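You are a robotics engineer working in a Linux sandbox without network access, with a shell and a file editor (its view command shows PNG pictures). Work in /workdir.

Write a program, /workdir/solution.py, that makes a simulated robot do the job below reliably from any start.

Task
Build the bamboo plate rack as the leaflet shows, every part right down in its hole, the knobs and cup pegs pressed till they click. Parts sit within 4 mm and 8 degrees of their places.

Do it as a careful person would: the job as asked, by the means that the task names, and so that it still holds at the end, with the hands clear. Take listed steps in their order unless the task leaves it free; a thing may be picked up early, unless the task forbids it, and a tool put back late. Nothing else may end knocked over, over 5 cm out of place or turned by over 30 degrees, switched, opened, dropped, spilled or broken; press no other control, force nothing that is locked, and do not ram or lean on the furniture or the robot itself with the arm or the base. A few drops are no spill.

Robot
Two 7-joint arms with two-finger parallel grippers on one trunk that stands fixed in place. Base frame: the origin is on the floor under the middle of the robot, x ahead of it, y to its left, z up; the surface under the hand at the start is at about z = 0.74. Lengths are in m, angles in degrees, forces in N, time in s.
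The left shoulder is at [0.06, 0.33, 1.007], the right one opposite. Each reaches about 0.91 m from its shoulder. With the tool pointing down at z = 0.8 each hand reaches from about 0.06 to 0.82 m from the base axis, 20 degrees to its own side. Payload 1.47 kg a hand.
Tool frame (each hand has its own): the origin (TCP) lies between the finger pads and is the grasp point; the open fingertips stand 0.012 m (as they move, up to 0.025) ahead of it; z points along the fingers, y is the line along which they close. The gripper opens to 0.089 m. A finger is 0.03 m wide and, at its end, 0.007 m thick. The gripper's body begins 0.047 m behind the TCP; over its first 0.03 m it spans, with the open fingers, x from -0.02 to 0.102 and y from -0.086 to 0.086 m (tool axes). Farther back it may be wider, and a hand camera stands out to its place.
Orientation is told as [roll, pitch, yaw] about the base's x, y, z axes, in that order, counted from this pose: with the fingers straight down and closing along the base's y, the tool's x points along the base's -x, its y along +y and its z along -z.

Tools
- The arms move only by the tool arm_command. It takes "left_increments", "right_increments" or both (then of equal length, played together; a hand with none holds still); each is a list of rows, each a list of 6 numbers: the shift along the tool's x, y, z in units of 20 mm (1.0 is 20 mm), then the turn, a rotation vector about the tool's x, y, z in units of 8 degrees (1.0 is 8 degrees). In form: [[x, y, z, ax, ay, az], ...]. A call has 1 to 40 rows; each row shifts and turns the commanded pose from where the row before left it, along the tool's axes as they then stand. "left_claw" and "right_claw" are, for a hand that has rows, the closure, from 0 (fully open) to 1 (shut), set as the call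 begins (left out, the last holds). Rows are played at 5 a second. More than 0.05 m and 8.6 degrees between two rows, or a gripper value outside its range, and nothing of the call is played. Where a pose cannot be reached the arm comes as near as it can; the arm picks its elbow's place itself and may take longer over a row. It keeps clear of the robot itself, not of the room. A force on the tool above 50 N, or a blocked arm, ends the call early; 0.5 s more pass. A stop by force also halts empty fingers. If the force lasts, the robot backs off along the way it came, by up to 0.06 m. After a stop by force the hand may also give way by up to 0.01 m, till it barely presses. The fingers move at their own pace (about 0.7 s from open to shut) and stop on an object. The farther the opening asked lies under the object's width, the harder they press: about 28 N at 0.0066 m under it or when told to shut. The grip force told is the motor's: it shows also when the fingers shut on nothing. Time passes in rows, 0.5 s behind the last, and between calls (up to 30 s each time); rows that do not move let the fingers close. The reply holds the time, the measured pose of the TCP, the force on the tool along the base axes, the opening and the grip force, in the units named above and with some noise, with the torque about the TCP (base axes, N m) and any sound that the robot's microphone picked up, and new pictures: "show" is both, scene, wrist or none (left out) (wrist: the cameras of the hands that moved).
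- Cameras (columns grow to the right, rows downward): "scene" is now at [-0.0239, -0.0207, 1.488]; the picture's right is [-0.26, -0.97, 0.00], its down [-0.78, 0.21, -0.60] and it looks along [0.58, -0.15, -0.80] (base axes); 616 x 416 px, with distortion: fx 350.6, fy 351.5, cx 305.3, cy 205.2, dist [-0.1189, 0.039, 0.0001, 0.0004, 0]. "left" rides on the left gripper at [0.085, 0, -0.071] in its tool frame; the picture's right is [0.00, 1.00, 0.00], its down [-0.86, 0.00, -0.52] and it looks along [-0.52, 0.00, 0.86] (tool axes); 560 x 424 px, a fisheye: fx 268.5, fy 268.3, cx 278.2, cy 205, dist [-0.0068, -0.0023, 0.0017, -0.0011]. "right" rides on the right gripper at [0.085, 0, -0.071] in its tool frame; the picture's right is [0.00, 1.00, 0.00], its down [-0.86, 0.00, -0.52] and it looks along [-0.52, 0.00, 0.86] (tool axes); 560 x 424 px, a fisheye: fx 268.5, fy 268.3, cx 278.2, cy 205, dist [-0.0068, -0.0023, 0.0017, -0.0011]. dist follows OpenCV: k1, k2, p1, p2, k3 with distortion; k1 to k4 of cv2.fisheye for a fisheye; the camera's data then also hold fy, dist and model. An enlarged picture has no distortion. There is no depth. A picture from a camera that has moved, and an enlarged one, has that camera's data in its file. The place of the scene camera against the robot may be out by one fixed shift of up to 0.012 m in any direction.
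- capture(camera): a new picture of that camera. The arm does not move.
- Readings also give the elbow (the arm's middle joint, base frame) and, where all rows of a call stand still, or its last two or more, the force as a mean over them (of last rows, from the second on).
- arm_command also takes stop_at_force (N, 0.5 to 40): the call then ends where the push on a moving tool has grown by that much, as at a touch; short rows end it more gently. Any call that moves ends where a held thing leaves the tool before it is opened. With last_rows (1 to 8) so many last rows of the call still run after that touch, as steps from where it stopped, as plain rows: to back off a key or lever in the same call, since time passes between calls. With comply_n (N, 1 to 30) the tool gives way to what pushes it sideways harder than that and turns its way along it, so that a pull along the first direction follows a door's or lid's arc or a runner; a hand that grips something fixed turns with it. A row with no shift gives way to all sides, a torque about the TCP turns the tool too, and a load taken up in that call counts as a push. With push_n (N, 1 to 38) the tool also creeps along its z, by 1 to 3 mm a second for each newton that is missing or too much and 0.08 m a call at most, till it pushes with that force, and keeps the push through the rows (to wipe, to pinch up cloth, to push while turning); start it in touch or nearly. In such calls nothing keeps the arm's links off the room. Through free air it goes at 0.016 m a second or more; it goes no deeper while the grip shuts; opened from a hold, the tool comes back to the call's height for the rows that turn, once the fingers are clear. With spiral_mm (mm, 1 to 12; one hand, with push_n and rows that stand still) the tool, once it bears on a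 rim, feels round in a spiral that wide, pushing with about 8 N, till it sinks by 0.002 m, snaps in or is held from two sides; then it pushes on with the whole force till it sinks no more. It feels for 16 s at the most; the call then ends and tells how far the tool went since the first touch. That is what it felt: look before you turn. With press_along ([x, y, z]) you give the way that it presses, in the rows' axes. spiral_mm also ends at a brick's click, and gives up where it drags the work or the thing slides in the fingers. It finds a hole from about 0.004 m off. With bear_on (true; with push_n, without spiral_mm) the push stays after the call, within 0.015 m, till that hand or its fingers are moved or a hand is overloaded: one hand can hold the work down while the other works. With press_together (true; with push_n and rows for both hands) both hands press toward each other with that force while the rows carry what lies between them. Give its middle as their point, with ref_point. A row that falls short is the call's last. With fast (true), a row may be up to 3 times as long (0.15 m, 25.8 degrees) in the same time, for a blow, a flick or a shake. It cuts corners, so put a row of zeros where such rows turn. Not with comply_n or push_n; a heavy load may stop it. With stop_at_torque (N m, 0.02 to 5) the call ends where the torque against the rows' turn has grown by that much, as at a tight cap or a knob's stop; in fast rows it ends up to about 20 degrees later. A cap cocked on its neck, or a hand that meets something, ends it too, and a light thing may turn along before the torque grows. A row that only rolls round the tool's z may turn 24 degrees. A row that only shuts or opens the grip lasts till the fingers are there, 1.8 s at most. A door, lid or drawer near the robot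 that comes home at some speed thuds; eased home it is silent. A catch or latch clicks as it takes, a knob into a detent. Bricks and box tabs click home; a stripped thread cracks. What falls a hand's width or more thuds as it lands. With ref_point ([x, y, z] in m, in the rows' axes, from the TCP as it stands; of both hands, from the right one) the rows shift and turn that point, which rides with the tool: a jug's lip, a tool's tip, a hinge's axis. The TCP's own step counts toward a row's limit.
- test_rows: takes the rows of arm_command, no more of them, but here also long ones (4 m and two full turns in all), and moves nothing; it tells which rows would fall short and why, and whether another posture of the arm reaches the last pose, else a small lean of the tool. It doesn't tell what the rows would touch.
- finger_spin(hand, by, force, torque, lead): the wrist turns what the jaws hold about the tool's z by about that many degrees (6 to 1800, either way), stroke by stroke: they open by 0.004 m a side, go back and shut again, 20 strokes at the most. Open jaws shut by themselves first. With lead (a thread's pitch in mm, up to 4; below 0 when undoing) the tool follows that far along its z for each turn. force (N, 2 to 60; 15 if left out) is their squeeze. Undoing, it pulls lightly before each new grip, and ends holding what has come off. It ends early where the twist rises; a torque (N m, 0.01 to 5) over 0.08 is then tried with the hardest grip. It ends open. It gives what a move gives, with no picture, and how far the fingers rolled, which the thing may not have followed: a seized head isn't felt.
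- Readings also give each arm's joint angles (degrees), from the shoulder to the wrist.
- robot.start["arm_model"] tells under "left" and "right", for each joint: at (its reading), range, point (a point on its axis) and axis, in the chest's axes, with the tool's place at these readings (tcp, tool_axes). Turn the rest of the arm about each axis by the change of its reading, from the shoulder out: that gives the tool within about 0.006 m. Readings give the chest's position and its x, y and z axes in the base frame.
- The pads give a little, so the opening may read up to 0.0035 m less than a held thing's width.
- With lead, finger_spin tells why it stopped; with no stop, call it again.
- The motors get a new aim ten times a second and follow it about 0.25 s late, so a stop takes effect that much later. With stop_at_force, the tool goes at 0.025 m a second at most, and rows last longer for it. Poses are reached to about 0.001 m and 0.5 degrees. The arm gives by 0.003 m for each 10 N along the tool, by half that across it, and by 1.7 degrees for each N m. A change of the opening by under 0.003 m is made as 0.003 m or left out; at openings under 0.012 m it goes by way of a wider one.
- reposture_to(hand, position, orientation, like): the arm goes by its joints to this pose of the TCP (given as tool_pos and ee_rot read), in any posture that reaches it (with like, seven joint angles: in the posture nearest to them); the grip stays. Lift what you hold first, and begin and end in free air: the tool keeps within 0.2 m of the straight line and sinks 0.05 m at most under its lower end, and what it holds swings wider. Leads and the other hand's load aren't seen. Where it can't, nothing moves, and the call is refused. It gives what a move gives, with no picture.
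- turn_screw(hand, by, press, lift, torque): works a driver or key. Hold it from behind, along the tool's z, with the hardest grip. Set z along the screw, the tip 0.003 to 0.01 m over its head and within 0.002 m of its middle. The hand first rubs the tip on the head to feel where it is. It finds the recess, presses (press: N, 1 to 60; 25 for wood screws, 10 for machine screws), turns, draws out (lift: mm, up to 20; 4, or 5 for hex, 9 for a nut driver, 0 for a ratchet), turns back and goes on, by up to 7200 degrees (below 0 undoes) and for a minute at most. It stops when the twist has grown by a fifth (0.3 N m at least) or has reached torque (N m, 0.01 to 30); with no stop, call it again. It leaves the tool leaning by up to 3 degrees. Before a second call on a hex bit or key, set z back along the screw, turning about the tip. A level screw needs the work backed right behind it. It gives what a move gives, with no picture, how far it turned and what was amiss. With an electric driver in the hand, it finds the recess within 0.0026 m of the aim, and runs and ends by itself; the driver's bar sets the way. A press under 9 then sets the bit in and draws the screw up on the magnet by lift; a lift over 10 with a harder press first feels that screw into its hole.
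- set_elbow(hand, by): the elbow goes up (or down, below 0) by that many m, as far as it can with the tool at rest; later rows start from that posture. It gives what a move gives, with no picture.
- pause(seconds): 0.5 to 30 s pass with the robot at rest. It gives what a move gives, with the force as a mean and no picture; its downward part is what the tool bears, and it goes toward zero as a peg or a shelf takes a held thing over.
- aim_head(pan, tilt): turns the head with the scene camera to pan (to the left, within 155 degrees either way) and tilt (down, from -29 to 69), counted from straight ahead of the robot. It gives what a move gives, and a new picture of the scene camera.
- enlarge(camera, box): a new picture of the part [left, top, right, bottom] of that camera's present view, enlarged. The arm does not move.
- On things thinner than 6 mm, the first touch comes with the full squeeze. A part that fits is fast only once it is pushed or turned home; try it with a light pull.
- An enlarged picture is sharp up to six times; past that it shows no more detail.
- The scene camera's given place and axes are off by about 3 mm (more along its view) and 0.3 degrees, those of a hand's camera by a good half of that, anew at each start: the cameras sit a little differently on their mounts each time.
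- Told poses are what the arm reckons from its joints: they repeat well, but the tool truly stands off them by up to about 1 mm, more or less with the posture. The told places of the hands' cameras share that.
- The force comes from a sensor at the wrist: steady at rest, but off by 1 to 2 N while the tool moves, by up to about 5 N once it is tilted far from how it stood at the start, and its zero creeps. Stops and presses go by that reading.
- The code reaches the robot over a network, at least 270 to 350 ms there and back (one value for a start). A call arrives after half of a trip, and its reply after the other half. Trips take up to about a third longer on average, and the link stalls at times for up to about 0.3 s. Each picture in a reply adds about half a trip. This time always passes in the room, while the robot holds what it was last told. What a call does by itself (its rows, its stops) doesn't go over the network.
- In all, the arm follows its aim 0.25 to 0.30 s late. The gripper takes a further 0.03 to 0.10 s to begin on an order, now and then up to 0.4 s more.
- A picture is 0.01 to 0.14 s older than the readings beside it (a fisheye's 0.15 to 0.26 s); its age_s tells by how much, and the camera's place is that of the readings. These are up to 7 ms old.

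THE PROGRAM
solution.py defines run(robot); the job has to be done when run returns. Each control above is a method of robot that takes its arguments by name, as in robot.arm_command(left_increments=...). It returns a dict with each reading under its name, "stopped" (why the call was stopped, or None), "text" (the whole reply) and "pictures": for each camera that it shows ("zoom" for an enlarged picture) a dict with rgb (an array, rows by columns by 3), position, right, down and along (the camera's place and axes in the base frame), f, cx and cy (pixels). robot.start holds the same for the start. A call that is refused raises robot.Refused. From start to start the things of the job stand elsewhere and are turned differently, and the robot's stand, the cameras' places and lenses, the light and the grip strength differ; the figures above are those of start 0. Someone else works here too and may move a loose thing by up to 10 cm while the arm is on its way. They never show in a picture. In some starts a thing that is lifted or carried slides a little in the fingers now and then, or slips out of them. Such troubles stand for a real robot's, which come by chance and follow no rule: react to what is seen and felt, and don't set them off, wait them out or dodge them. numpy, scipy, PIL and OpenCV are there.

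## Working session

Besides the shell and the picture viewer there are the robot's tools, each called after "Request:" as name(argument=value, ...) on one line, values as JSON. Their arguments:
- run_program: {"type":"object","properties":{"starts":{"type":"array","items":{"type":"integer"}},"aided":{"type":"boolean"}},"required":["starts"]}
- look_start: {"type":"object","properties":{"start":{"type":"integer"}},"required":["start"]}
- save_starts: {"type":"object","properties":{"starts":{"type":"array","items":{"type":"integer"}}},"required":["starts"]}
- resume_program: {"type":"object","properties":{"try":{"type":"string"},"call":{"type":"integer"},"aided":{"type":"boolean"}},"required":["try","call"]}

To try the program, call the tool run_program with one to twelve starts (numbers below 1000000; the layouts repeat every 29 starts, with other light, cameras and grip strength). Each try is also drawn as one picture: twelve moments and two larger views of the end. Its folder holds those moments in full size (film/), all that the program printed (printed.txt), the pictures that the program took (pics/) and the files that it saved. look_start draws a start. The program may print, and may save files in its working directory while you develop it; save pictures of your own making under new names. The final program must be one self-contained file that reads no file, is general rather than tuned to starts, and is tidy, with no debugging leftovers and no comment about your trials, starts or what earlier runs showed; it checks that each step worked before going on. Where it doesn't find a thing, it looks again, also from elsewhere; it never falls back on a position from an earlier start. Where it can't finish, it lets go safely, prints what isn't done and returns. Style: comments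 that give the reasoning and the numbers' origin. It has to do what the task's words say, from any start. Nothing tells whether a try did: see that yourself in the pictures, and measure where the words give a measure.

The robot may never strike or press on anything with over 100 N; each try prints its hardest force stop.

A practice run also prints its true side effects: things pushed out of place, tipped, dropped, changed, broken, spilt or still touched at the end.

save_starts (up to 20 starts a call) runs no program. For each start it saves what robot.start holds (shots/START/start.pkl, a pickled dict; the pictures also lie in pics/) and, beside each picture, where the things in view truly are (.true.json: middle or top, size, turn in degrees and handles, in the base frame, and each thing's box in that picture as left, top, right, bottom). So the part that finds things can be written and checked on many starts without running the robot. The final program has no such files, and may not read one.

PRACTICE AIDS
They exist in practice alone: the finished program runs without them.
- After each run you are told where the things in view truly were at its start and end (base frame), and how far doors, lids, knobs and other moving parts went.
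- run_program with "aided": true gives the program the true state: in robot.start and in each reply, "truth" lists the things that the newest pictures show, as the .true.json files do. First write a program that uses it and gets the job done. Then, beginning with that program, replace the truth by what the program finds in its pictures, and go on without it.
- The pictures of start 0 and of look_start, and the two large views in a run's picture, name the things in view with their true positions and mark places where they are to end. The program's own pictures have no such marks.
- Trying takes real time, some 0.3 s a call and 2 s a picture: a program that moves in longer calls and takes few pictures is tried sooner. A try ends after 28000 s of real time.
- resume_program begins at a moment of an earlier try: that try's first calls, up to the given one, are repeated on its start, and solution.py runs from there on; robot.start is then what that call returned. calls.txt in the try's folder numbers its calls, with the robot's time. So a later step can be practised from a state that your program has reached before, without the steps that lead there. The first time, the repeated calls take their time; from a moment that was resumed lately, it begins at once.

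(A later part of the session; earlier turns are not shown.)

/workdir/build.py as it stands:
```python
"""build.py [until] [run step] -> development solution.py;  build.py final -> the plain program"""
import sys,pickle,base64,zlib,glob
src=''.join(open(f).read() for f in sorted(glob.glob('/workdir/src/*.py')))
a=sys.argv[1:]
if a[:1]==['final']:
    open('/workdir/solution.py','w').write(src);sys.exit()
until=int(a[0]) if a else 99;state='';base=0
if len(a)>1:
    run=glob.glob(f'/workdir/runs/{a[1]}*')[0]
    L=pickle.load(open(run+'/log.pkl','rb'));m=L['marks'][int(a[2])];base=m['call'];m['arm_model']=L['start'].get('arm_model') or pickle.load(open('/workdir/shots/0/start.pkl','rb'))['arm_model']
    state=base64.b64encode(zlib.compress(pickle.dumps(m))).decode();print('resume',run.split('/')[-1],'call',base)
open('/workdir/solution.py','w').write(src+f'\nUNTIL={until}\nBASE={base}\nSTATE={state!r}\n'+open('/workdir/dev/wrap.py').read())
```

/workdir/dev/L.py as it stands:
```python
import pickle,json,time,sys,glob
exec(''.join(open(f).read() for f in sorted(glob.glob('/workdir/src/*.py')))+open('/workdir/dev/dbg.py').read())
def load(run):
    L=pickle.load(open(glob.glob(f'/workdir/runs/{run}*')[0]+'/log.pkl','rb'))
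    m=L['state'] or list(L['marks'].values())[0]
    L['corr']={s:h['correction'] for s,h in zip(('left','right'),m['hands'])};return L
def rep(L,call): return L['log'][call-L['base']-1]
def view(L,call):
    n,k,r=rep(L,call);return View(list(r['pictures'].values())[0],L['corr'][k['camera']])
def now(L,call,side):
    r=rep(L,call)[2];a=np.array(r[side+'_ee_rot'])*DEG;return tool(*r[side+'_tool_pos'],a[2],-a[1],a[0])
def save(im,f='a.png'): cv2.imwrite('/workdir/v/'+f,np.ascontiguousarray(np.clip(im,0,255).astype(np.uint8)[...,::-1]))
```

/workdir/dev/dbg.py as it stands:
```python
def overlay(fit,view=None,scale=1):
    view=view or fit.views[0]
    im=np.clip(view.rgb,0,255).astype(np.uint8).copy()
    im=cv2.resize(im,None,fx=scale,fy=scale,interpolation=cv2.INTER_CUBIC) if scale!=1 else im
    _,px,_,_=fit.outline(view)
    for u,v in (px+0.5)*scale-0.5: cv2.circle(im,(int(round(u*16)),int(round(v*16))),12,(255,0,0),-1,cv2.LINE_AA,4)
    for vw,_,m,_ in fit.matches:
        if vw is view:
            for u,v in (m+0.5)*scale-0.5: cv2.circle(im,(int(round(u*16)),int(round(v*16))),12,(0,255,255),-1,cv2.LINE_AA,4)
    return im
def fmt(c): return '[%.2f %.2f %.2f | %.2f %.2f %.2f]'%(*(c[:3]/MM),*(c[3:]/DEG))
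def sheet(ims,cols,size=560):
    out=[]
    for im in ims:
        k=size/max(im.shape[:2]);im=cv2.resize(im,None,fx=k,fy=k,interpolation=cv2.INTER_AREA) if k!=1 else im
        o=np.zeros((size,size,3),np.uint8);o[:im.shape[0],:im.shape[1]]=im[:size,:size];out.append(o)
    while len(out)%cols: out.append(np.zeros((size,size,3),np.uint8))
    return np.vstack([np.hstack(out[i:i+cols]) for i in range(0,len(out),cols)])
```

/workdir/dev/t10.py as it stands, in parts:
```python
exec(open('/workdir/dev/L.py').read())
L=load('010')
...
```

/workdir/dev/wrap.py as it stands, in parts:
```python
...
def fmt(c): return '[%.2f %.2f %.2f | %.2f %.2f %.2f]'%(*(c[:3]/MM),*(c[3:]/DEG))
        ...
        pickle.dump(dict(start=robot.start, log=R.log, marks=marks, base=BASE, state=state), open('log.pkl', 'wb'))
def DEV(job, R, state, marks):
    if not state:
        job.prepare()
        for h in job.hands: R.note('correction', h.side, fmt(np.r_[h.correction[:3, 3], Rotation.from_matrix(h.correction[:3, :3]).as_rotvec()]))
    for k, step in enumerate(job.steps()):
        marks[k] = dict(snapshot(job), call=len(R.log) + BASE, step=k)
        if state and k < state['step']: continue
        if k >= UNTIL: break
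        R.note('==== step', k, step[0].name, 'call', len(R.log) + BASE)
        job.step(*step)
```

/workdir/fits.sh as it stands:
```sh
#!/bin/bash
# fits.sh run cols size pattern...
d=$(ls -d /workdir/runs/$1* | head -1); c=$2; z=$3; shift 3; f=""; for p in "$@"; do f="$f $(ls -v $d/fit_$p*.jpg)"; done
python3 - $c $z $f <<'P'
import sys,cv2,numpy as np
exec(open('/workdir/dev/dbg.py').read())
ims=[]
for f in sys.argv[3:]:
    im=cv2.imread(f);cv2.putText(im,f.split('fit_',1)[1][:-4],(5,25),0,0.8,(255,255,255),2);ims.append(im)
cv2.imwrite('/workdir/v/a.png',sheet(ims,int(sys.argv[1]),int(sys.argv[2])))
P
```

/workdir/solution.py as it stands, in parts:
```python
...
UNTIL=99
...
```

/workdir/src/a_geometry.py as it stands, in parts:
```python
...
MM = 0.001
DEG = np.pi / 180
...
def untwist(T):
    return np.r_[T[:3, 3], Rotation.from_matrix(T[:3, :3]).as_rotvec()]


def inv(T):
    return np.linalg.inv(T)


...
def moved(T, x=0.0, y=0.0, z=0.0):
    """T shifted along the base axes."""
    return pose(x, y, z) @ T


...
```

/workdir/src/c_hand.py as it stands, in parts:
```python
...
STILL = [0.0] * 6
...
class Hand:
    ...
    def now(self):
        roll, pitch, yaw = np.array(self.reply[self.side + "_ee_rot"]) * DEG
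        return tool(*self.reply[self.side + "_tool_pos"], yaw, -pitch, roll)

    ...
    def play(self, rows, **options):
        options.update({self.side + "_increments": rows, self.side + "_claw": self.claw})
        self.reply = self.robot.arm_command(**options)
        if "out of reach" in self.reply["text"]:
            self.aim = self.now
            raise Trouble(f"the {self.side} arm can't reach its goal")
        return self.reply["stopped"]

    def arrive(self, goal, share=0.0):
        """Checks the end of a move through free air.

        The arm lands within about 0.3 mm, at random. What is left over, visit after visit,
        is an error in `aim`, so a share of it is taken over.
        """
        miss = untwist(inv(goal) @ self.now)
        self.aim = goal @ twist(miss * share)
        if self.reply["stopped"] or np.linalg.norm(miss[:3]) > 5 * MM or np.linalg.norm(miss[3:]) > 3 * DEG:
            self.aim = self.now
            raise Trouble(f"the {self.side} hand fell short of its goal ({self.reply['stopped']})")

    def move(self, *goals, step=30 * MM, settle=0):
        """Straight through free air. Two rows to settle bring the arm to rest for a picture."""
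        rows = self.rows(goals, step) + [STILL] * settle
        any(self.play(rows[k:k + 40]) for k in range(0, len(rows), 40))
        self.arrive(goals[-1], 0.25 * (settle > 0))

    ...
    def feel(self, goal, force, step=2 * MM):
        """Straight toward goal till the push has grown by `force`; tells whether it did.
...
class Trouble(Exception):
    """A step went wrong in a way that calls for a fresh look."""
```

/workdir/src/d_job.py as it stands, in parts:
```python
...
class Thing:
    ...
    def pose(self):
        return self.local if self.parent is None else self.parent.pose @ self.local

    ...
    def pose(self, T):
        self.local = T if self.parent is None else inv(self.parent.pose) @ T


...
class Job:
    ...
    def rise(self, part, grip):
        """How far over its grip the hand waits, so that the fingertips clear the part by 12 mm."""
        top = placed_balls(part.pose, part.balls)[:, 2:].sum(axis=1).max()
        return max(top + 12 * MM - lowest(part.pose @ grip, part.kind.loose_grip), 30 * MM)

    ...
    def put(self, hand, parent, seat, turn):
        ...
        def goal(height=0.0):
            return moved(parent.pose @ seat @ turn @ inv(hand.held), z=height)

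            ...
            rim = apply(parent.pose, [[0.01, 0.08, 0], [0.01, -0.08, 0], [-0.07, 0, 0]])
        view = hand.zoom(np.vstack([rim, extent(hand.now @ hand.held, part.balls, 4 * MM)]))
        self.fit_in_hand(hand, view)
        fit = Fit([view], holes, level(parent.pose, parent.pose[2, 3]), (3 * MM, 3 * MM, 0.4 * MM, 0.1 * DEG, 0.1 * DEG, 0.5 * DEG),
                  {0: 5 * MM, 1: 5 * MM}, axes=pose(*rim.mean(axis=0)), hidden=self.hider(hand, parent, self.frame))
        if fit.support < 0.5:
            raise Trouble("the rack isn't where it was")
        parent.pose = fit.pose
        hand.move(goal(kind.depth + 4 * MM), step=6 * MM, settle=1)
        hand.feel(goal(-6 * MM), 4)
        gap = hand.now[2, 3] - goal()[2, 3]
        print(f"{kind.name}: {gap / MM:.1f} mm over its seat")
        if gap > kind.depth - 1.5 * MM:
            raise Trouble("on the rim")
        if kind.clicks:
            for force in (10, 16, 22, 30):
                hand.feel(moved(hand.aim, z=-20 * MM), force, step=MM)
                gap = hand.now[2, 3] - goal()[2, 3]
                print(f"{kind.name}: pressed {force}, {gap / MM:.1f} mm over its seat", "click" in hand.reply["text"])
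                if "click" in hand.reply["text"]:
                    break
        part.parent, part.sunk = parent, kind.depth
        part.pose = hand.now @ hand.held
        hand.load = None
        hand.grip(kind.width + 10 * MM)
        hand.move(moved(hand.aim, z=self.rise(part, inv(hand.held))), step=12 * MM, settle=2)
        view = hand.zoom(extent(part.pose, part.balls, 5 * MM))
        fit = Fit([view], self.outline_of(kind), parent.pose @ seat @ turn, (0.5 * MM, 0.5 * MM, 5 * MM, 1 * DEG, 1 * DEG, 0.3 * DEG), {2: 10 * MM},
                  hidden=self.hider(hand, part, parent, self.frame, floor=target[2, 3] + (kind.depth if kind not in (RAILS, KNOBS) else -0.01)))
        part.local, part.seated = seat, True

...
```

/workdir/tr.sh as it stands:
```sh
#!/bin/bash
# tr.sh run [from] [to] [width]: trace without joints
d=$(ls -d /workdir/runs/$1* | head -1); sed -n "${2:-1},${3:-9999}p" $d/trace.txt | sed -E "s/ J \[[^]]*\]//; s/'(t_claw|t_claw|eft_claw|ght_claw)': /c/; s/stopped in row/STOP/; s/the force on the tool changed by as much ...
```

```bash
cd /workdir; ./tr.sh 011 1 400 200 | grep -v "^    fit\|enlarge" | sed -n '10,26p;36,80p'; grep -c heard runs/011*/trace.txt; python3 - <<'P'
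exec(open('/workdir/dev/L.py').read())
L=load('011')
for c in (89,90): print(rep(L,c)[2]['text'])
P
```

```text
84 t=183.8 r n=0 [0.5678,0.0564,0.9436] [0.0,-0.1,0.5] F [-0.1,0.2,0.2] w 0.024 27.7  
85 t=185.3 r n=3 [0.5678,0.0564,0.944] [0.0,-0.1,0.5] F [-0.2,0.1,0.1] w 0.024 27.2 c1.0 
87 t=187.8 r n=5 [0.568,0.0572,0.9225] [0.0,-0.1,0.5] F [-0.4,0.1,0.2] w 0.024 28.0 c1.0 
88 t=190.4 r n=9 [0.5681,0.0571,0.9116] [0.0,-0.1,1.0] F [0.0,0.5,0.6] w 0.024 28.2 at_force: 4,c1.0 STOP 9 (right hand): 
89 t=193.4 r n=20 [0.5684,0.0571,0.9116] [0.3,-0.5,1.0] F [-0.5,0.4,1.3] w 0.024 27.7 at_force: 10,c1.0 STOP 11 (right hand): 
90 t=197.8 r n=20 [0.5701,0.0591,0.9096] [0.3,-0.6,0.9] F [0.1,-0.2,1.6] w 0.024 27.6 at_force: 16,c1.0 heard: snap STOP 18 (right hand): 
91 t=202.6 r n=20 [0.5716,0.0589,0.9096] [0.2,-0.6,0.9] F [-0.9,-0.4,2.9] w 0.024 28.1 at_force: 22,c1.0 STOP 20 (right hand): 
92 t=207.5 r n=20 [0.5727,0.06,0.909] [0.1,-0.8,0.9] F [-4.7,-4.2,26.3] w 0.024 27.8 at_force: 30,c1.0 
93 t=210.0 r n=3 [0.5721,0.0597,0.9097] [-0.1,-0.5,0.8] F [-0.2,0.1,0.0] w 0.034 0.1 c0.62 
94 t=211.9 r n=5 [0.5704,0.0591,0.923] [0.4,-0.7,0.8] F [0.0,-0.1,0.5] w 0.034 0.0 c0.62 
      miss [-2.58 2.22 0.53 | -0.41 -0.70 -0.03]
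==== step 4 knob call 95
96 t=215.2 r n=2 [0.5699,0.0581,0.9599] [0.4,-0.7,0.8] F [0.2,0.3,0.0] w 0.034 0.2 c0.62 
      miss [-1.42 0.67 0.35 | -0.31 -0.53 -0.02]
97 t=222.0 r n=0 [0.4159,-0.4177,0.9602] [-0.1,0.0,14.9] F [0.1,0.3,0.5] w 0.034 0.1  
98 t=224.4 r n=8 [0.4158,-0.4182,0.8007] [-0.1,0.1,14.9] F [0.5,0.4,0.4] w 0.042 0.1 c0.53 
100 t=226.1 r n=1 [0.4155,-0.4156,0.7924] [-0.1,0.1,15.0] F [0.1,0.1,0.4] w 0.042 0.0 c0.53 
110 t=242.8 r n=5 [0.5722,-0.2428,0.923] [0.1,0.0,45.6] F [0.2,0.1,0.4] w 0.0231 27.5 c1.0 
111 t=245.5 r n=10 [0.5727,-0.2426,0.912] [0.1,0.0,45.6] F [0.0,-0.1,1.4] w 0.0231 27.7 at_force: 4,c1.0 STOP 9 (right hand): 
112 t=248.3 r n=20 [0.5727,-0.2427,0.9119] [0.0,-0.2,45.6] F [-0.2,0.0,1.4] w 0.0231 27.9 at_force: 10,c1.0 STOP 10 (right hand): 
113 t=252.3 r n=20 [0.5747,-0.2418,0.9097] [-0.3,-0.9,45.6] F [-0.4,0.6,0.7] w 0.0231 28.4 at_force: 16,c1.0 heard: snap STOP 16 (right hand): 
114 t=256.5 r n=20 [0.5765,-0.2417,0.9096] [0.1,-1.4,45.7] F [-0.4,0.2,2.0] w 0.0231 27.6 at_force: 22,c1.0 STOP 17 (right hand): 
115 t=261.4 r n=20 [0.5788,-0.2416,0.9092] [0.0,-1.6,45.8] F [-5.8,-1.8,30.0] w 0.0231 27.5 at_force: 30,c1.0 
116 t=263.9 r n=3 [0.5784,-0.2419,0.9098] [0.5,-1.5,45.8] F [0.4,0.4,0.1] w 0.0337 0.0 c0.62 
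117 t=265.8 r n=5 [0.5753,-0.2426,0.9232] [-0.5,-0.9,45.8] F [0.1,0.4,0.1] w 0.0337 0.1 c0.62 
      miss [-2.71 -2.35 0.60 | 0.50 -0.90 -0.03]
==== step 5 cup peg call 118
119 t=270.1 r n=2 [0.5741,-0.2422,0.9613] [-0.5,-0.9,45.8] F [0.5,0.4,0.0] w 0.0337 0.2 c0.62 
      miss [-1.48 -0.62 1.14 | 0.37 -0.67 -0.02]
120 t=276.4 r n=0 [0.4779,-0.4128,0.9627] [-0.1,-8.1,-59.9] F [-0.1,0.7,0.2] w 0.0337 0.1  
121 t=278.5 r n=6 [0.478,-0.4135,0.8632] [-0.1,-8.1,-59.9] F [-0.3,0.3,-0.1] w 0.0337 0.1 c0.64 
123 t=280.1 r n=1 [0.4801,-0.415,0.856] [-0.1,-8.1,-59.9] F [0.0,0.4,0.3] w 0.0337 0.0 c0.64 
124 t=283.6 r n=13 [0.4805,-0.416,0.7957] [-0.1,-8.1,-59.9] F [0.0,0.2,0.1] w 0.0337 0.1 at_force: 5,c0.64 
125 t=285.5 r n=3 [0.4806,-0.4159,0.7958] [-0.1,-8.1,-59.9] F [-0.1,0.4,0.1] w 0.0139 28.1 c1.0 
126 t=287.8 r n=7 [0.4807,-0.4157,0.8212] [-0.1,-8.1,-59.9] F [-0.1,0.1,0.1] w 0.0139 27.9 c1.0 
128 t=291.1 r n=5 [0.4801,-0.4157,0.9608] [-0.1,-8.1,-59.9] F [-0.2,0.4,0.1] w 0.0139 27.6 c1.0 
129 t=294.8 r n=0 [0.5114,-0.23,0.9717] [0.2,6.3,-179.7] F [0.1,0.3,0.0] w 0.0139 28.0  
130 t=298.5 r n=0 [0.5687,0.0008,0.9614] [-0.2,-8.2,61.0] F [-0.5,0.5,0.3] w 0.0139 27.6  
131 t=300.0 r n=3 [0.5689,0.0008,0.9489] [-0.2,-8.1,61.0] F [-0.3,0.4,0.1] w 0.0139 27.7 c1.0 
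133 t=302.3 r n=4 [0.5693,0.001,0.9345] [-0.2,-8.1,60.5] F [-0.3,0.8,0.2] w 0.0139 28.2 c1.0 
134 t=304.7 r n=11 [0.5692,0.0013,0.9275] [-0.2,-8.3,60.5] F [-0.2,0.7,0.9] w 0.0139 28.0 at_force: 4,c1.0 STOP 8 (right hand): 
135 t=308.5 r n=20 [0.5702,0.0015,0.9236] [-0.3,-8.5,60.5] F [-0.2,0.0,0.8] w 0.0139 28.2 at_force: 10,c1.0 STOP 15 (right hand): 
136 t=312.3 r n=20 [0.5697,0.0013,0.9193] [-0.2,-8.4,60.4] F [-0.1,0.8,0.9] w 0.0139 28.2 at_force: 16,c1.0 heard: snap STOP 15 (right hand): 
137 t=317.2 r n=20 [0.5729,0.0034,0.9197] [-0.2,-8.5,60.3] F [-0.8,-0.1,1.5] w 0.0139 28.2 at_force: 22,c1.0 STOP 20 (right hand): 
138 t=322.1 r n=20 [0.5783,0.0052,0.9192] [-0.8,-9.6,60.3] F [-2.2,-2.7,23.7] w 0.0139 27.5 at_force: 30,c1.0 
139 t=324.6 r n=3 [0.5772,0.004,0.9199] [-0.5,-9.1,60.3] F [-0.4,0.4,0.1] w 0.0236 0.0 c0.73 
140 t=327.1 r n=8 [0.5736,0.0042,0.9675] [-0.2,-8.6,60.2] F [-0.4,0.5,0.2] w 0.0236 0.0 c0.73 
      miss [-4.93 -2.36 1.57 | 0.27 -0.60 0.44]
3
time_s: 193.4
left_tool_pos: [0.3597, 0.4401, 1.0797]
left_ee_rot: [0.2, 0.3, 50.2]
left_force: [0.0, 0.8, 0.0]
left_moment: [-0.1, -0.01, 0.01]
left_width: 0.0887
left_gripper_force: 0.0
left_joint angles: [35.3, -42.4, -37.0, 125.3, -23.8, 91.0, -124.0]
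left_elbow: [-0.0578, 0.4521, 1.252]
right_tool_pos: [0.5684, 0.0571, 0.9116]
right_ee_rot: [0.3, -0.5, 1.0]
right_force: [-0.5, 0.4, 1.3]
right_moment: [-0.07, -0.03, 0.0]
right_width: 0.024
right_gripper_force: 27.7
right_joint angles: [35.2, 35.9, 3.0, 76.1, -2.0, 67.5, -142.6]
right_elbow: [0.2329, -0.204, 1.214]
right joints allow a turn about the tool's z of: [340.0, -40.0]
chest position: [-0.0001, -0.0, 1.007]
chest axes: [[1.0, 0.0, 0.0], [0.0, 1.0, 0.0], [0.0, 0.0, 1.0]]
head pan, tilt: [-14.9, 53.4]
stopped in row 11 (right hand): the force on the tool changed by as much as was asked; the commanded pose now lies on the row's line, as far along as the tool got
time_s: 197.8
left_tool_pos: [0.3597, 0.4401, 1.0797]
left_ee_rot: [0.2, 0.3, 50.2]
left_force: [0.0, 0.9, -0.1]
left_moment: [-0.12, 0.01, 0.0]
left_width: 0.0887
left_gripper_force: 0.0
left_joint angles: [35.3, -42.4, -37.0, 125.3, -23.8, 91.0, -124.0]
left_elbow: [-0.0578, 0.4521, 1.252]
right_tool_pos: [0.5701, 0.0591, 0.9096]
right_ee_rot: [0.3, -0.6, 0.9]
right_force: [0.1, -0.2, 1.6]
right_moment: [-0.03, 0.07, 0.0]
right_width: 0.024
right_gripper_force: 27.6
right_joint angles: [35.1, 36.4, 3.3, 75.7, -2.3, 67.3, -142.4]
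right_elbow: [0.235, -0.2032, 1.212]
right joints allow a turn about the tool's z of: [340.0, -40.0]
chest position: [-0.0001, -0.0, 1.007]
chest axes: [[1.0, 0.0, 0.0], [0.0, 1.0, 0.0], [0.0, 0.0, 1.0]]
head pan, tilt: [-14.9, 53.4]
heard: snap
stopped in row 18 (right hand): the force on the tool changed by as much as was asked; the commanded pose now lies on the row's line, as far along as the tool got
```

```bash
cd /workdir && python3 - <<'P'
h=open('src/c_hand.py').read()
a=h.index('    def arrive(');b=h.index('    def move(')
h=h[:a]+'''    def arrive(self, goal):
        """Checks the end of a move through free air. The arm lands within about 0.5 mm, but for
        some seconds after a hard press it stands up to 6 mm aside."""
        miss = untwist(inv(goal) @ self.now)
        self.aim = goal
        if self.reply["stopped"] or np.linalg.norm(miss[:3]) > 12 * MM or np.linalg.norm(miss[3:]) > 4 * DEG:
            self.aim = self.now
            raise Trouble(f"the {self.side} hand fell short of its goal ({self.reply['stopped']})")

'''+h[b:]
h=h.replace("self.arrive(goals[-1], 0.25 * (settle > 0))","self.arrive(goals[-1])")
open('src/c_hand.py','w').write(h)
j=open('src/d_job.py').read()
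j=j.replace("for force in (10, 16, 22, 30):","for force in (17, 24, 30):").replace("z=-20 * MM), force, step=MM","z=-36 * MM), force, step=MM").replace('"click" in','"snap" in')
j=j.replace("hand.move(moved(hand.aim, z=self.rise(part, inv(hand.held))), step=12 * MM, settle=2)","hand.move(moved(hand.aim, z=self.rise(part, inv(hand.held))), step=12 * MM, settle=3)")
open('src/d_job.py','w').write(j)
P
python3 build.py 99 010 3
```

```text
resume 010_start0 call 73
```

Request:
resume_program(try="010_start0", call=73, aided=true)

```text
start 0: the program ran to its end; ended at 469 s after 137 calls; force stops 0; side effects: pr hoop0 is still touched; picture: runs/012_start0/film.png
truly, at the start (base frame, m): plate rack frame middle [0.498, -0.094, 0.758], turned -89.0 degrees; plate hoop middle [0.406, 0.193, 0.791], turned -9.0 degrees; plate hoop middle [0.446, 0.187, 0.791], turned -9.0 degrees; plate hoop middle [0.485, 0.181, 0.791], turned -9.0 degrees; plate hoop middle [0.525, 0.175, 0.791], turned -9.0 degrees; plate hoop middle [0.564, 0.169, 0.791], turned -9.0 degrees; plate hoop middle [0.604, 0.162, 0.791], turned -9.0 degrees; plate hoop middle [0.643, 0.156, 0.791], turned -9.0 degrees; cup rail middle [0.356, -0.116, 0.748], turned -82.0 degrees; rack post middle [0.6, -0.355, 0.813], turned -90.0 degrees; rack post middle [0.6, -0.415, 0.813], turned -90.0 degrees; spoon pot middle [0.54, -0.565, 0.782], turned 54.0 degrees; post knob middle [0.416, -0.416, 0.751], turned -123.0 degrees; post knob middle [0.365, -0.354, 0.751], turned -4.0 degrees; cup peg middle [0.54, -0.355, 0.787], turned -90.0 degrees; cup peg middle [0.54, -0.415, 0.787], turned -90.0 degrees
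truly, at the end (base frame, m): plate rack frame middle [0.498, -0.094, 0.758], turned -89.0 degrees; plate hoop middle [0.469, -0.164, 0.821], turned -90.0 degrees; plate hoop middle [0.446, 0.187, 0.791], turned -9.0 degrees; plate hoop middle [0.485, 0.181, 0.791], turned -9.0 degrees; plate hoop middle [0.525, 0.175, 0.791], turned -9.0 degrees; plate hoop middle [0.564, 0.169, 0.791], turned -9.0 degrees; plate hoop middle [0.604, 0.162, 0.791], turned -9.0 degrees; plate hoop middle [0.643, 0.156, 0.791], turned -9.0 degrees; cup rail middle [0.57, -0.092, 0.876], turned -89.0 degrees; rack post middle [0.568, 0.057, 0.825], turned -45.0 degrees; rack post middle [0.571, -0.243, 0.825], turned 1.0 degrees; spoon pot middle [0.54, -0.565, 0.782], turned 54.0 degrees; post knob middle [0.571, -0.243, 0.895], turned -91.0 degrees; post knob middle [0.568, 0.057, 0.895], turned 27.0 degrees; cup peg middle [0.571, -0.185, 0.911], turned 15.0 degrees; cup peg middle [0.57, -0.123, 0.911], turned 30.0 degrees
knob: 0.9 mm over its seat
knob: pressed 17, -1.5 mm over its seat True
knob: 0.7 mm over its seat
knob: pressed 17, -1.3 mm over its seat True
cup peg: 7.3 mm over its seat
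cup peg: pressed 17, -0.2 mm over its seat True
cup peg: 6.3 mm over its seat
cup peg: pressed 17, 0.2 mm over its seat True
cup peg: 8.5 mm over its seat
cup peg: pressed 17, 0.1 mm over its seat True
cup peg: 8.9 mm over its seat
cup peg: pressed 17, 0.5 mm over its seat True
hoop: 16.7 mm over its seat
Traceback (most recent call last):
  File "solution.py", line 1244, in run
    DEV(job, R, state, marks)
    ~~~^^^^^^^^^^^^^^^^^^^^^^
  File "solution.py", line 1259, in DEV
    job.step(*step)
    ~~~~~~~~^^^^^^^
  File "solution.py", line 1154, in step
    self.put(hand, parent, seat, seat_turn)
    ~~~~~~~~^^^^^^^^^^^^^^^^^^^^^^^^^^^^^^^
  File "solution.py", line 1114, in put
    raise Trouble("on the rim")
<run_path>.Trouble: on the rim
```

```bash
cd /workdir; ./tr.sh 012 1 400 170 | sed -n '/==== step 5/,/==== step 6/p;/==== step 9/,$p'; ls runs/012*/ | grep fit | tail -8 | tr '\n' ' '; ./fits.sh 012 3 620 $(ls runs/012*/ | grep fit | tail -6 | sed 's/fit_//;s/.jpg//')
```

```text
==== step 5 cup peg call 112
113 t=245.6 r n=1 [0.5737,-0.242,0.9622] [-0.2,-0.8,45.6] F [-0.2,0.6,0.5] w 0.0343 0.1 c0.62 
      miss [-2.58 -1.45 0.23 | 0.20 -0.80 0.16]
114 t=251.9 r n=0 [0.4776,-0.4131,0.9624] [0.0,-8.2,-60.0] F [0.0,0.1,0.4] w 0.0343 0.0  
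115 t=253.9 r n=6 [0.4783,-0.4127,0.8634] [0.0,-8.2,-60.0] F [-0.1,0.3,0.3] w 0.0316 0.1 c0.64 
116 enlarge camera: right,box: [214,135,340,261] 
    fit_116_15_sight wood [1.82 -1.88 0.02 | 0.01 0.01 0.00] sp [0.13 0.20 0.26 | 0.10 0.07 0.00] sup 1.00 sw -0.01 n=233 0.1s
117 t=255.6 r n=1 [0.4802,-0.4154,0.855] [0.0,-8.2,-60.0] F [0.1,0.5,0.3] w 0.0316 0.0 c0.64 
118 t=259.1 r n=13 [0.4801,-0.416,0.7954] [0.0,-8.2,-60.0] F [0.2,0.7,0.3] w 0.0316 0.0 at_force: 5,c0.64 
119 t=260.9 r n=3 [0.48,-0.4159,0.7954] [0.0,-8.2,-60.0] F [0.2,0.9,0.3] w 0.0139 27.5 c1.0 
120 t=263.2 r n=7 [0.4799,-0.4161,0.8213] [0.0,-8.2,-60.0] F [0.3,0.5,0.2] w 0.0139 27.6 c1.0 
      miss [-0.83 -0.48 0.26 | -0.00 -0.21 0.01]
121 enlarge camera: right,box: [187,208,371,392] 
    fit_121_16_fit_in_hand wood [-0.15 0.09 -0.31 | -0.08 -0.02 0.01] sp [0.15 0.09 0.11 | 0.15 0.18 0.20] sup 0.83 sw 0.04 n=52 0.1s
    fit_121_17_fit_in_hand wood [1.32 0.04 -1.31 | -0.16 -1.65 0.01] sp [0.75 0.10 0.48 | 0.20 0.91 0.30] sup 0.89 sw -0.01 n=54 0.1s
122 t=266.5 r n=5 [0.4801,-0.4158,0.9599] [-0.1,-8.0,-60.0] F [0.1,0.4,-0.5] w 0.0139 28.4 c1.0 
      miss [-0.56 -0.16 1.03 | 0.10 -0.01 0.01]
123 t=270.3 r n=0 [0.5106,-0.23,0.9715] [0.2,6.0,-179.8] F [0.1,0.2,0.2] w 0.0139 27.9  
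124 t=274.0 r n=0 [0.5681,0.0013,0.961] [0.2,-8.1,61.0] F [0.1,0.5,0.0] w 0.0139 27.7  
125 t=275.4 r n=3 [0.568,0.0003,0.9487] [0.1,-8.1,60.6] F [0.2,0.4,-0.3] w 0.0139 28.4 c1.0 
126 enlarge camera: right,box: [138,113,416,391] 
    fit_126_18_fit_in_hand wood [-0.16 0.07 -0.20 | -0.07 -0.04 0.01] sp [0.16 0.12 0.15 | 0.18 0.19 0.20] sup 0.61 sw -0.11 n=25 0.0s
    fit_126_19_fit_in_hand wood [0.30 0.10 -0.93 | -0.07 -0.33 0.01] sp [1.05 0.16 0.68 | 0.33 1.27 0.30] sup 0.68 sw -0.03 n=28 0.1s
    fit_126_20_put hole [0.98 -0.11 -0.24 | 0.01 0.00 -0.33] sp [0.11 0.08 0.18 | 0.10 0.10 0.10] sup 1.00 sw -0.17 n=63 0.0s
127 t=277.8 r n=4 [0.5684,0.0008,0.9346] [0.1,-8.1,60.6] F [0.0,0.4,-0.2] w 0.0139 28.1 c1.0 
128 t=280.0 r n=11 [0.5697,0.0009,0.9267] [0.1,-8.1,60.6] F [0.0,0.2,1.0] w 0.0139 27.9 at_force: 4,c1.0 STOP 7 (right hand): 
129 t=285.8 r n=36 [0.5717,0.0026,0.9192] [-0.2,-8.7,60.6] F [-0.5,-0.3,1.8] w 0.0139 27.6 at_force: 17,c1.0 heard: snap STOP 25 (right hand): 
130 t=287.5 r n=3 [0.5717,0.0027,0.9184] [-0.2,-8.7,60.6] F [0.1,0.2,0.1] w 0.0236 0.1 c0.73 
131 t=290.1 r n=9 [0.5716,0.002,0.987] [-0.2,-8.7,60.6] F [-0.3,0.6,0.1] w 0.0236 0.1 c0.73 
      miss [-2.26 -1.63 1.01 | 0.18 -0.69 -0.17]
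132 enlarge camera: right,box: [227,141,335,249] 
    fit_132_21_put wood [-0.06 -0.07 0.90 | 0.06 -0.69 0.00] sp [0.21 0.39 0.69 | 0.34 0.18 0.30] sup 0.87 sw -0.12 n=218 0.0s
==== step 6 cup peg call 132
==== step 9 hoop call 192
193 t=435.0 r n=1 [0.5742,-0.184,1.0066] [-0.2,-8.4,45.3] F [-0.2,0.7,-0.2] w 0.0236 0.1 c0.73 
      miss [-2.16 -1.68 0.87 | 0.14 -0.44 -0.19]
194 t=441.8 r n=0 [0.3594,-0.4397,1.0801] [0.3,-0.1,-50.3] F [0.0,0.6,-0.3] w 0.0236 0.1  
195 t=443.3 r n=3 [0.3595,-0.4397,1.0801] [0.3,-0.1,-50.3] F [0.0,0.6,-0.2] w 0.0236 0.0 c0.73 
196 t=445.6 l n=0 [0.4025,0.1908,0.877] [-11.8,-0.2,82.1] F [-0.2,0.5,0.0] w 0.0887 0.1  
      miss [0.27 -0.31 0.75 | -0.20 -0.22 -0.06]
197 t=447.4 l n=3 [0.402,0.1913,0.8773] [-11.9,-0.1,82.1] F [-0.1,0.6,-0.2] w 0.0264 0.1 c0.71 
198 enlarge camera: left,box: [193,90,399,296] 
    fit_198_43_sight wood [0.97 2.83 -0.12 | -0.04 0.01 -0.86] sp [0.15 0.30 0.28 | 0.14 0.07 0.04] sup 0.94 sw -0.08 n=202 0.5s
199 t=449.5 l n=1 [0.4032,0.1948,0.8696] [-11.9,-0.1,81.3] F [-0.2,0.6,0.0] w 0.0264 0.1 c0.71 
200 t=451.4 l n=5 [0.4033,0.1945,0.8474] [-11.9,-0.1,81.3] F [-0.2,0.8,0.0] w 0.0264 0.1 at_force: 5,c0.71 
201 t=453.3 l n=3 [0.4032,0.1945,0.8475] [-12.0,-0.1,81.3] F [-0.1,0.8,0.1] w 0.008 28.2 c1.0 
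202 t=455.8 l n=8 [0.4032,0.1944,0.879] [-11.9,-0.1,81.3] F [-0.2,0.7,-0.5] w 0.0077 28.0 c1.0 
203 enlarge camera: left,box: [181,108,399,326] 
    fit_203_44_fit_in_hand wood [-0.04 -0.65 -0.04 | -0.14 -0.02 -0.12] sp [0.15 0.07 0.18 | 0.05 0.10 0.14] sup 0.89 sw -0.13 n=147 0.1s
    fit_203_45_fit_in_hand wood [-2.79 -0.30 5.68 | -0.34 0.92 -0.25] sp [0.30 0.10 0.39 | 0.06 0.17 0.18] sup 0.79 sw -0.02 n=124 0.2s
204 t=458.1 l n=2 [0.4034,0.1945,0.9353] [-11.9,-0.1,81.3] F [-0.6,0.7,-0.5] w 0.0077 28.1 c1.0 
205 t=460.4 l n=0 [0.3529,0.0307,0.9642] [-10.3,-0.5,41.5] F [-0.3,0.4,-0.2] w 0.0077 27.5  
      miss [-0.73 0.74 0.26 | 0.04 0.04 -0.03]
206 t=462.5 l n=0 [0.4693,-0.1606,0.9344] [-12.0,0.1,0.8] F [0.0,0.0,0.0] w 0.008 27.9  
      miss [-0.91 0.82 0.28 | 0.06 0.06 -0.30]
207 t=464.9 l n=4 [0.4681,-0.1612,0.895] [-12.1,-0.2,0.7] F [-0.5,0.1,0.0] w 0.0077 28.4 c1.0 
208 enlarge camera: left,box: [195,100,421,326] 
    fit_208_46_fit_in_hand wood [-0.12 0.12 -0.01 | -0.16 -0.18 0.11] sp [0.15 0.07 0.19 | 0.07 0.12 0.15] sup 0.77 sw -0.13 n=113 0.1s
    fit_208_47_fit_in_hand wood [-0.27 0.07 0.80 | -0.21 -0.27 0.26] sp [0.36 0.08 0.32 | 0.08 0.21 0.19] sup 0.74 sw -0.09 n=111 0.1s
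    fit_208_48_put hole [1.12 0.77 -0.23 | 0.09 0.12 0.17] sp [0.04 0.03 0.07 | 0.05 0.07 0.03] sup 0.97 sw -0.18 n=295 0.0s
209 t=467.2 l n=3 [0.4697,-0.1608,0.8835] [-11.9,0.3,0.7] F [-0.4,0.4,-0.1] w 0.0077 27.7 c1.0 
210 t=468.9 l n=14 [0.4697,-0.1613,0.878] [-11.9,0.3,0.7] F [-0.7,0.5,0.3] w 0.0077 28.0 at_force: 4,c1.0 STOP 5 (left hand): 
fit_186_41_put.jpg fit_192_42_put.jpg fit_198_43_sight.jpg fit_203_44_fit_in_hand.jpg fit_203_45_fit_in_hand.jpg fit_208_46_fit_in_hand.jpg fit_208_47_fit_in_hand.jpg fit_208_48_put.jpg 
```

View /workdir/v/a.png

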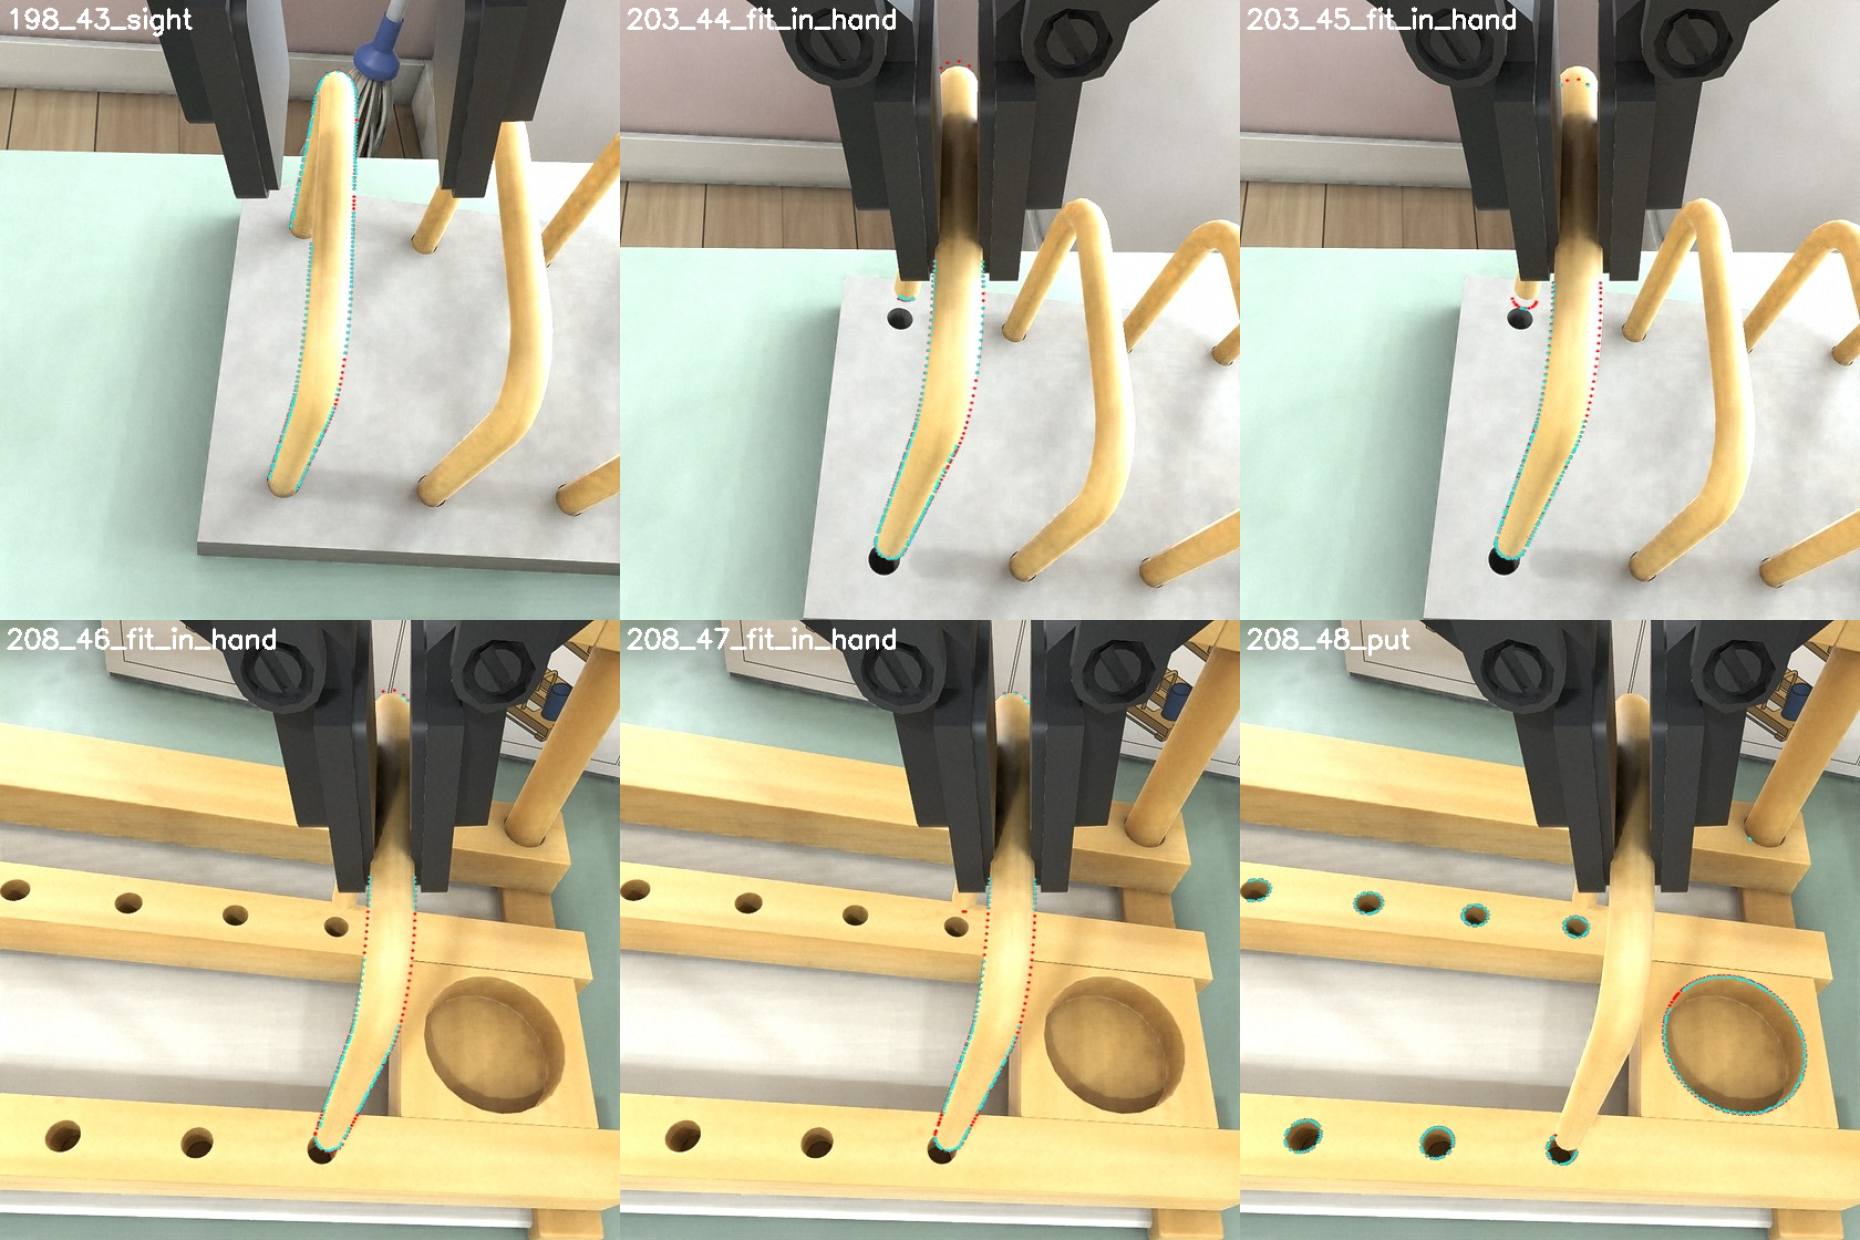

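```bash
cd /workdir && python3 - <<'P'
j=open('src/d_job.py').read()
j=j.replace('''        hand.move(goal(kind.depth + 4 * MM), step=6 * MM, settle=1)
''','''        seat0, seat = seat, seat @ ERR.pop(0)
        hand.move(goal(kind.depth + 4 * MM), step=6 * MM, settle=1)
''')
j=j.replace('''        if gap > kind.depth - 1.5 * MM:
            raise Trouble("on the rim")
''','''        if gap > 1.5 * MM and not kind.clicks:
            hand.feel(goal(-14 * MM), 10)
            gap = hand.now[2, 3] - goal()[2, 3]
            print(f"  10 N: {gap / MM:.1f} mm over its seat")
        if gap > 10 * MM and not kind.clicks:
            hand.play([STILL] * 2, push_n=10, spiral_mm=4, press_along=(-hand.aim[2, :3]).tolist())
            hand.aim = hand.now
            gap = hand.now[2, 3] - goal()[2, 3]
            print(f"  spiral: {gap / MM:.1f} mm over its seat", fmt(untwist(inv(seat0) @ inv(parent.pose) @ hand.now @ hand.held @ inv(turn))))
        seat = seat0
        if gap > kind.depth - 1.5 * MM:
            raise Trouble("on the rim")
''')
open('src/d_job.py','w').write(j)
w=open('dev/wrap.py').read()
w=w.replace("        if k >= UNTIL: break\n","        if k >= UNTIL: break\n        if k in SKIP: continue\n")
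w=w.replace("def DEV(job","SKIP = range(9)\nERR = [pose(), pose(0, 1*MM), pose(0, -2.5*MM), pose(yaw=2*DEG), pose(2.5*MM), pose(1.5*MM, 1.5*MM, yaw=-1.5*DEG), pose(), pose()]\ndef DEV(job")
open('dev/wrap.py','w').write(w)
P
python3 build.py 99
```

```text
(no output)
```

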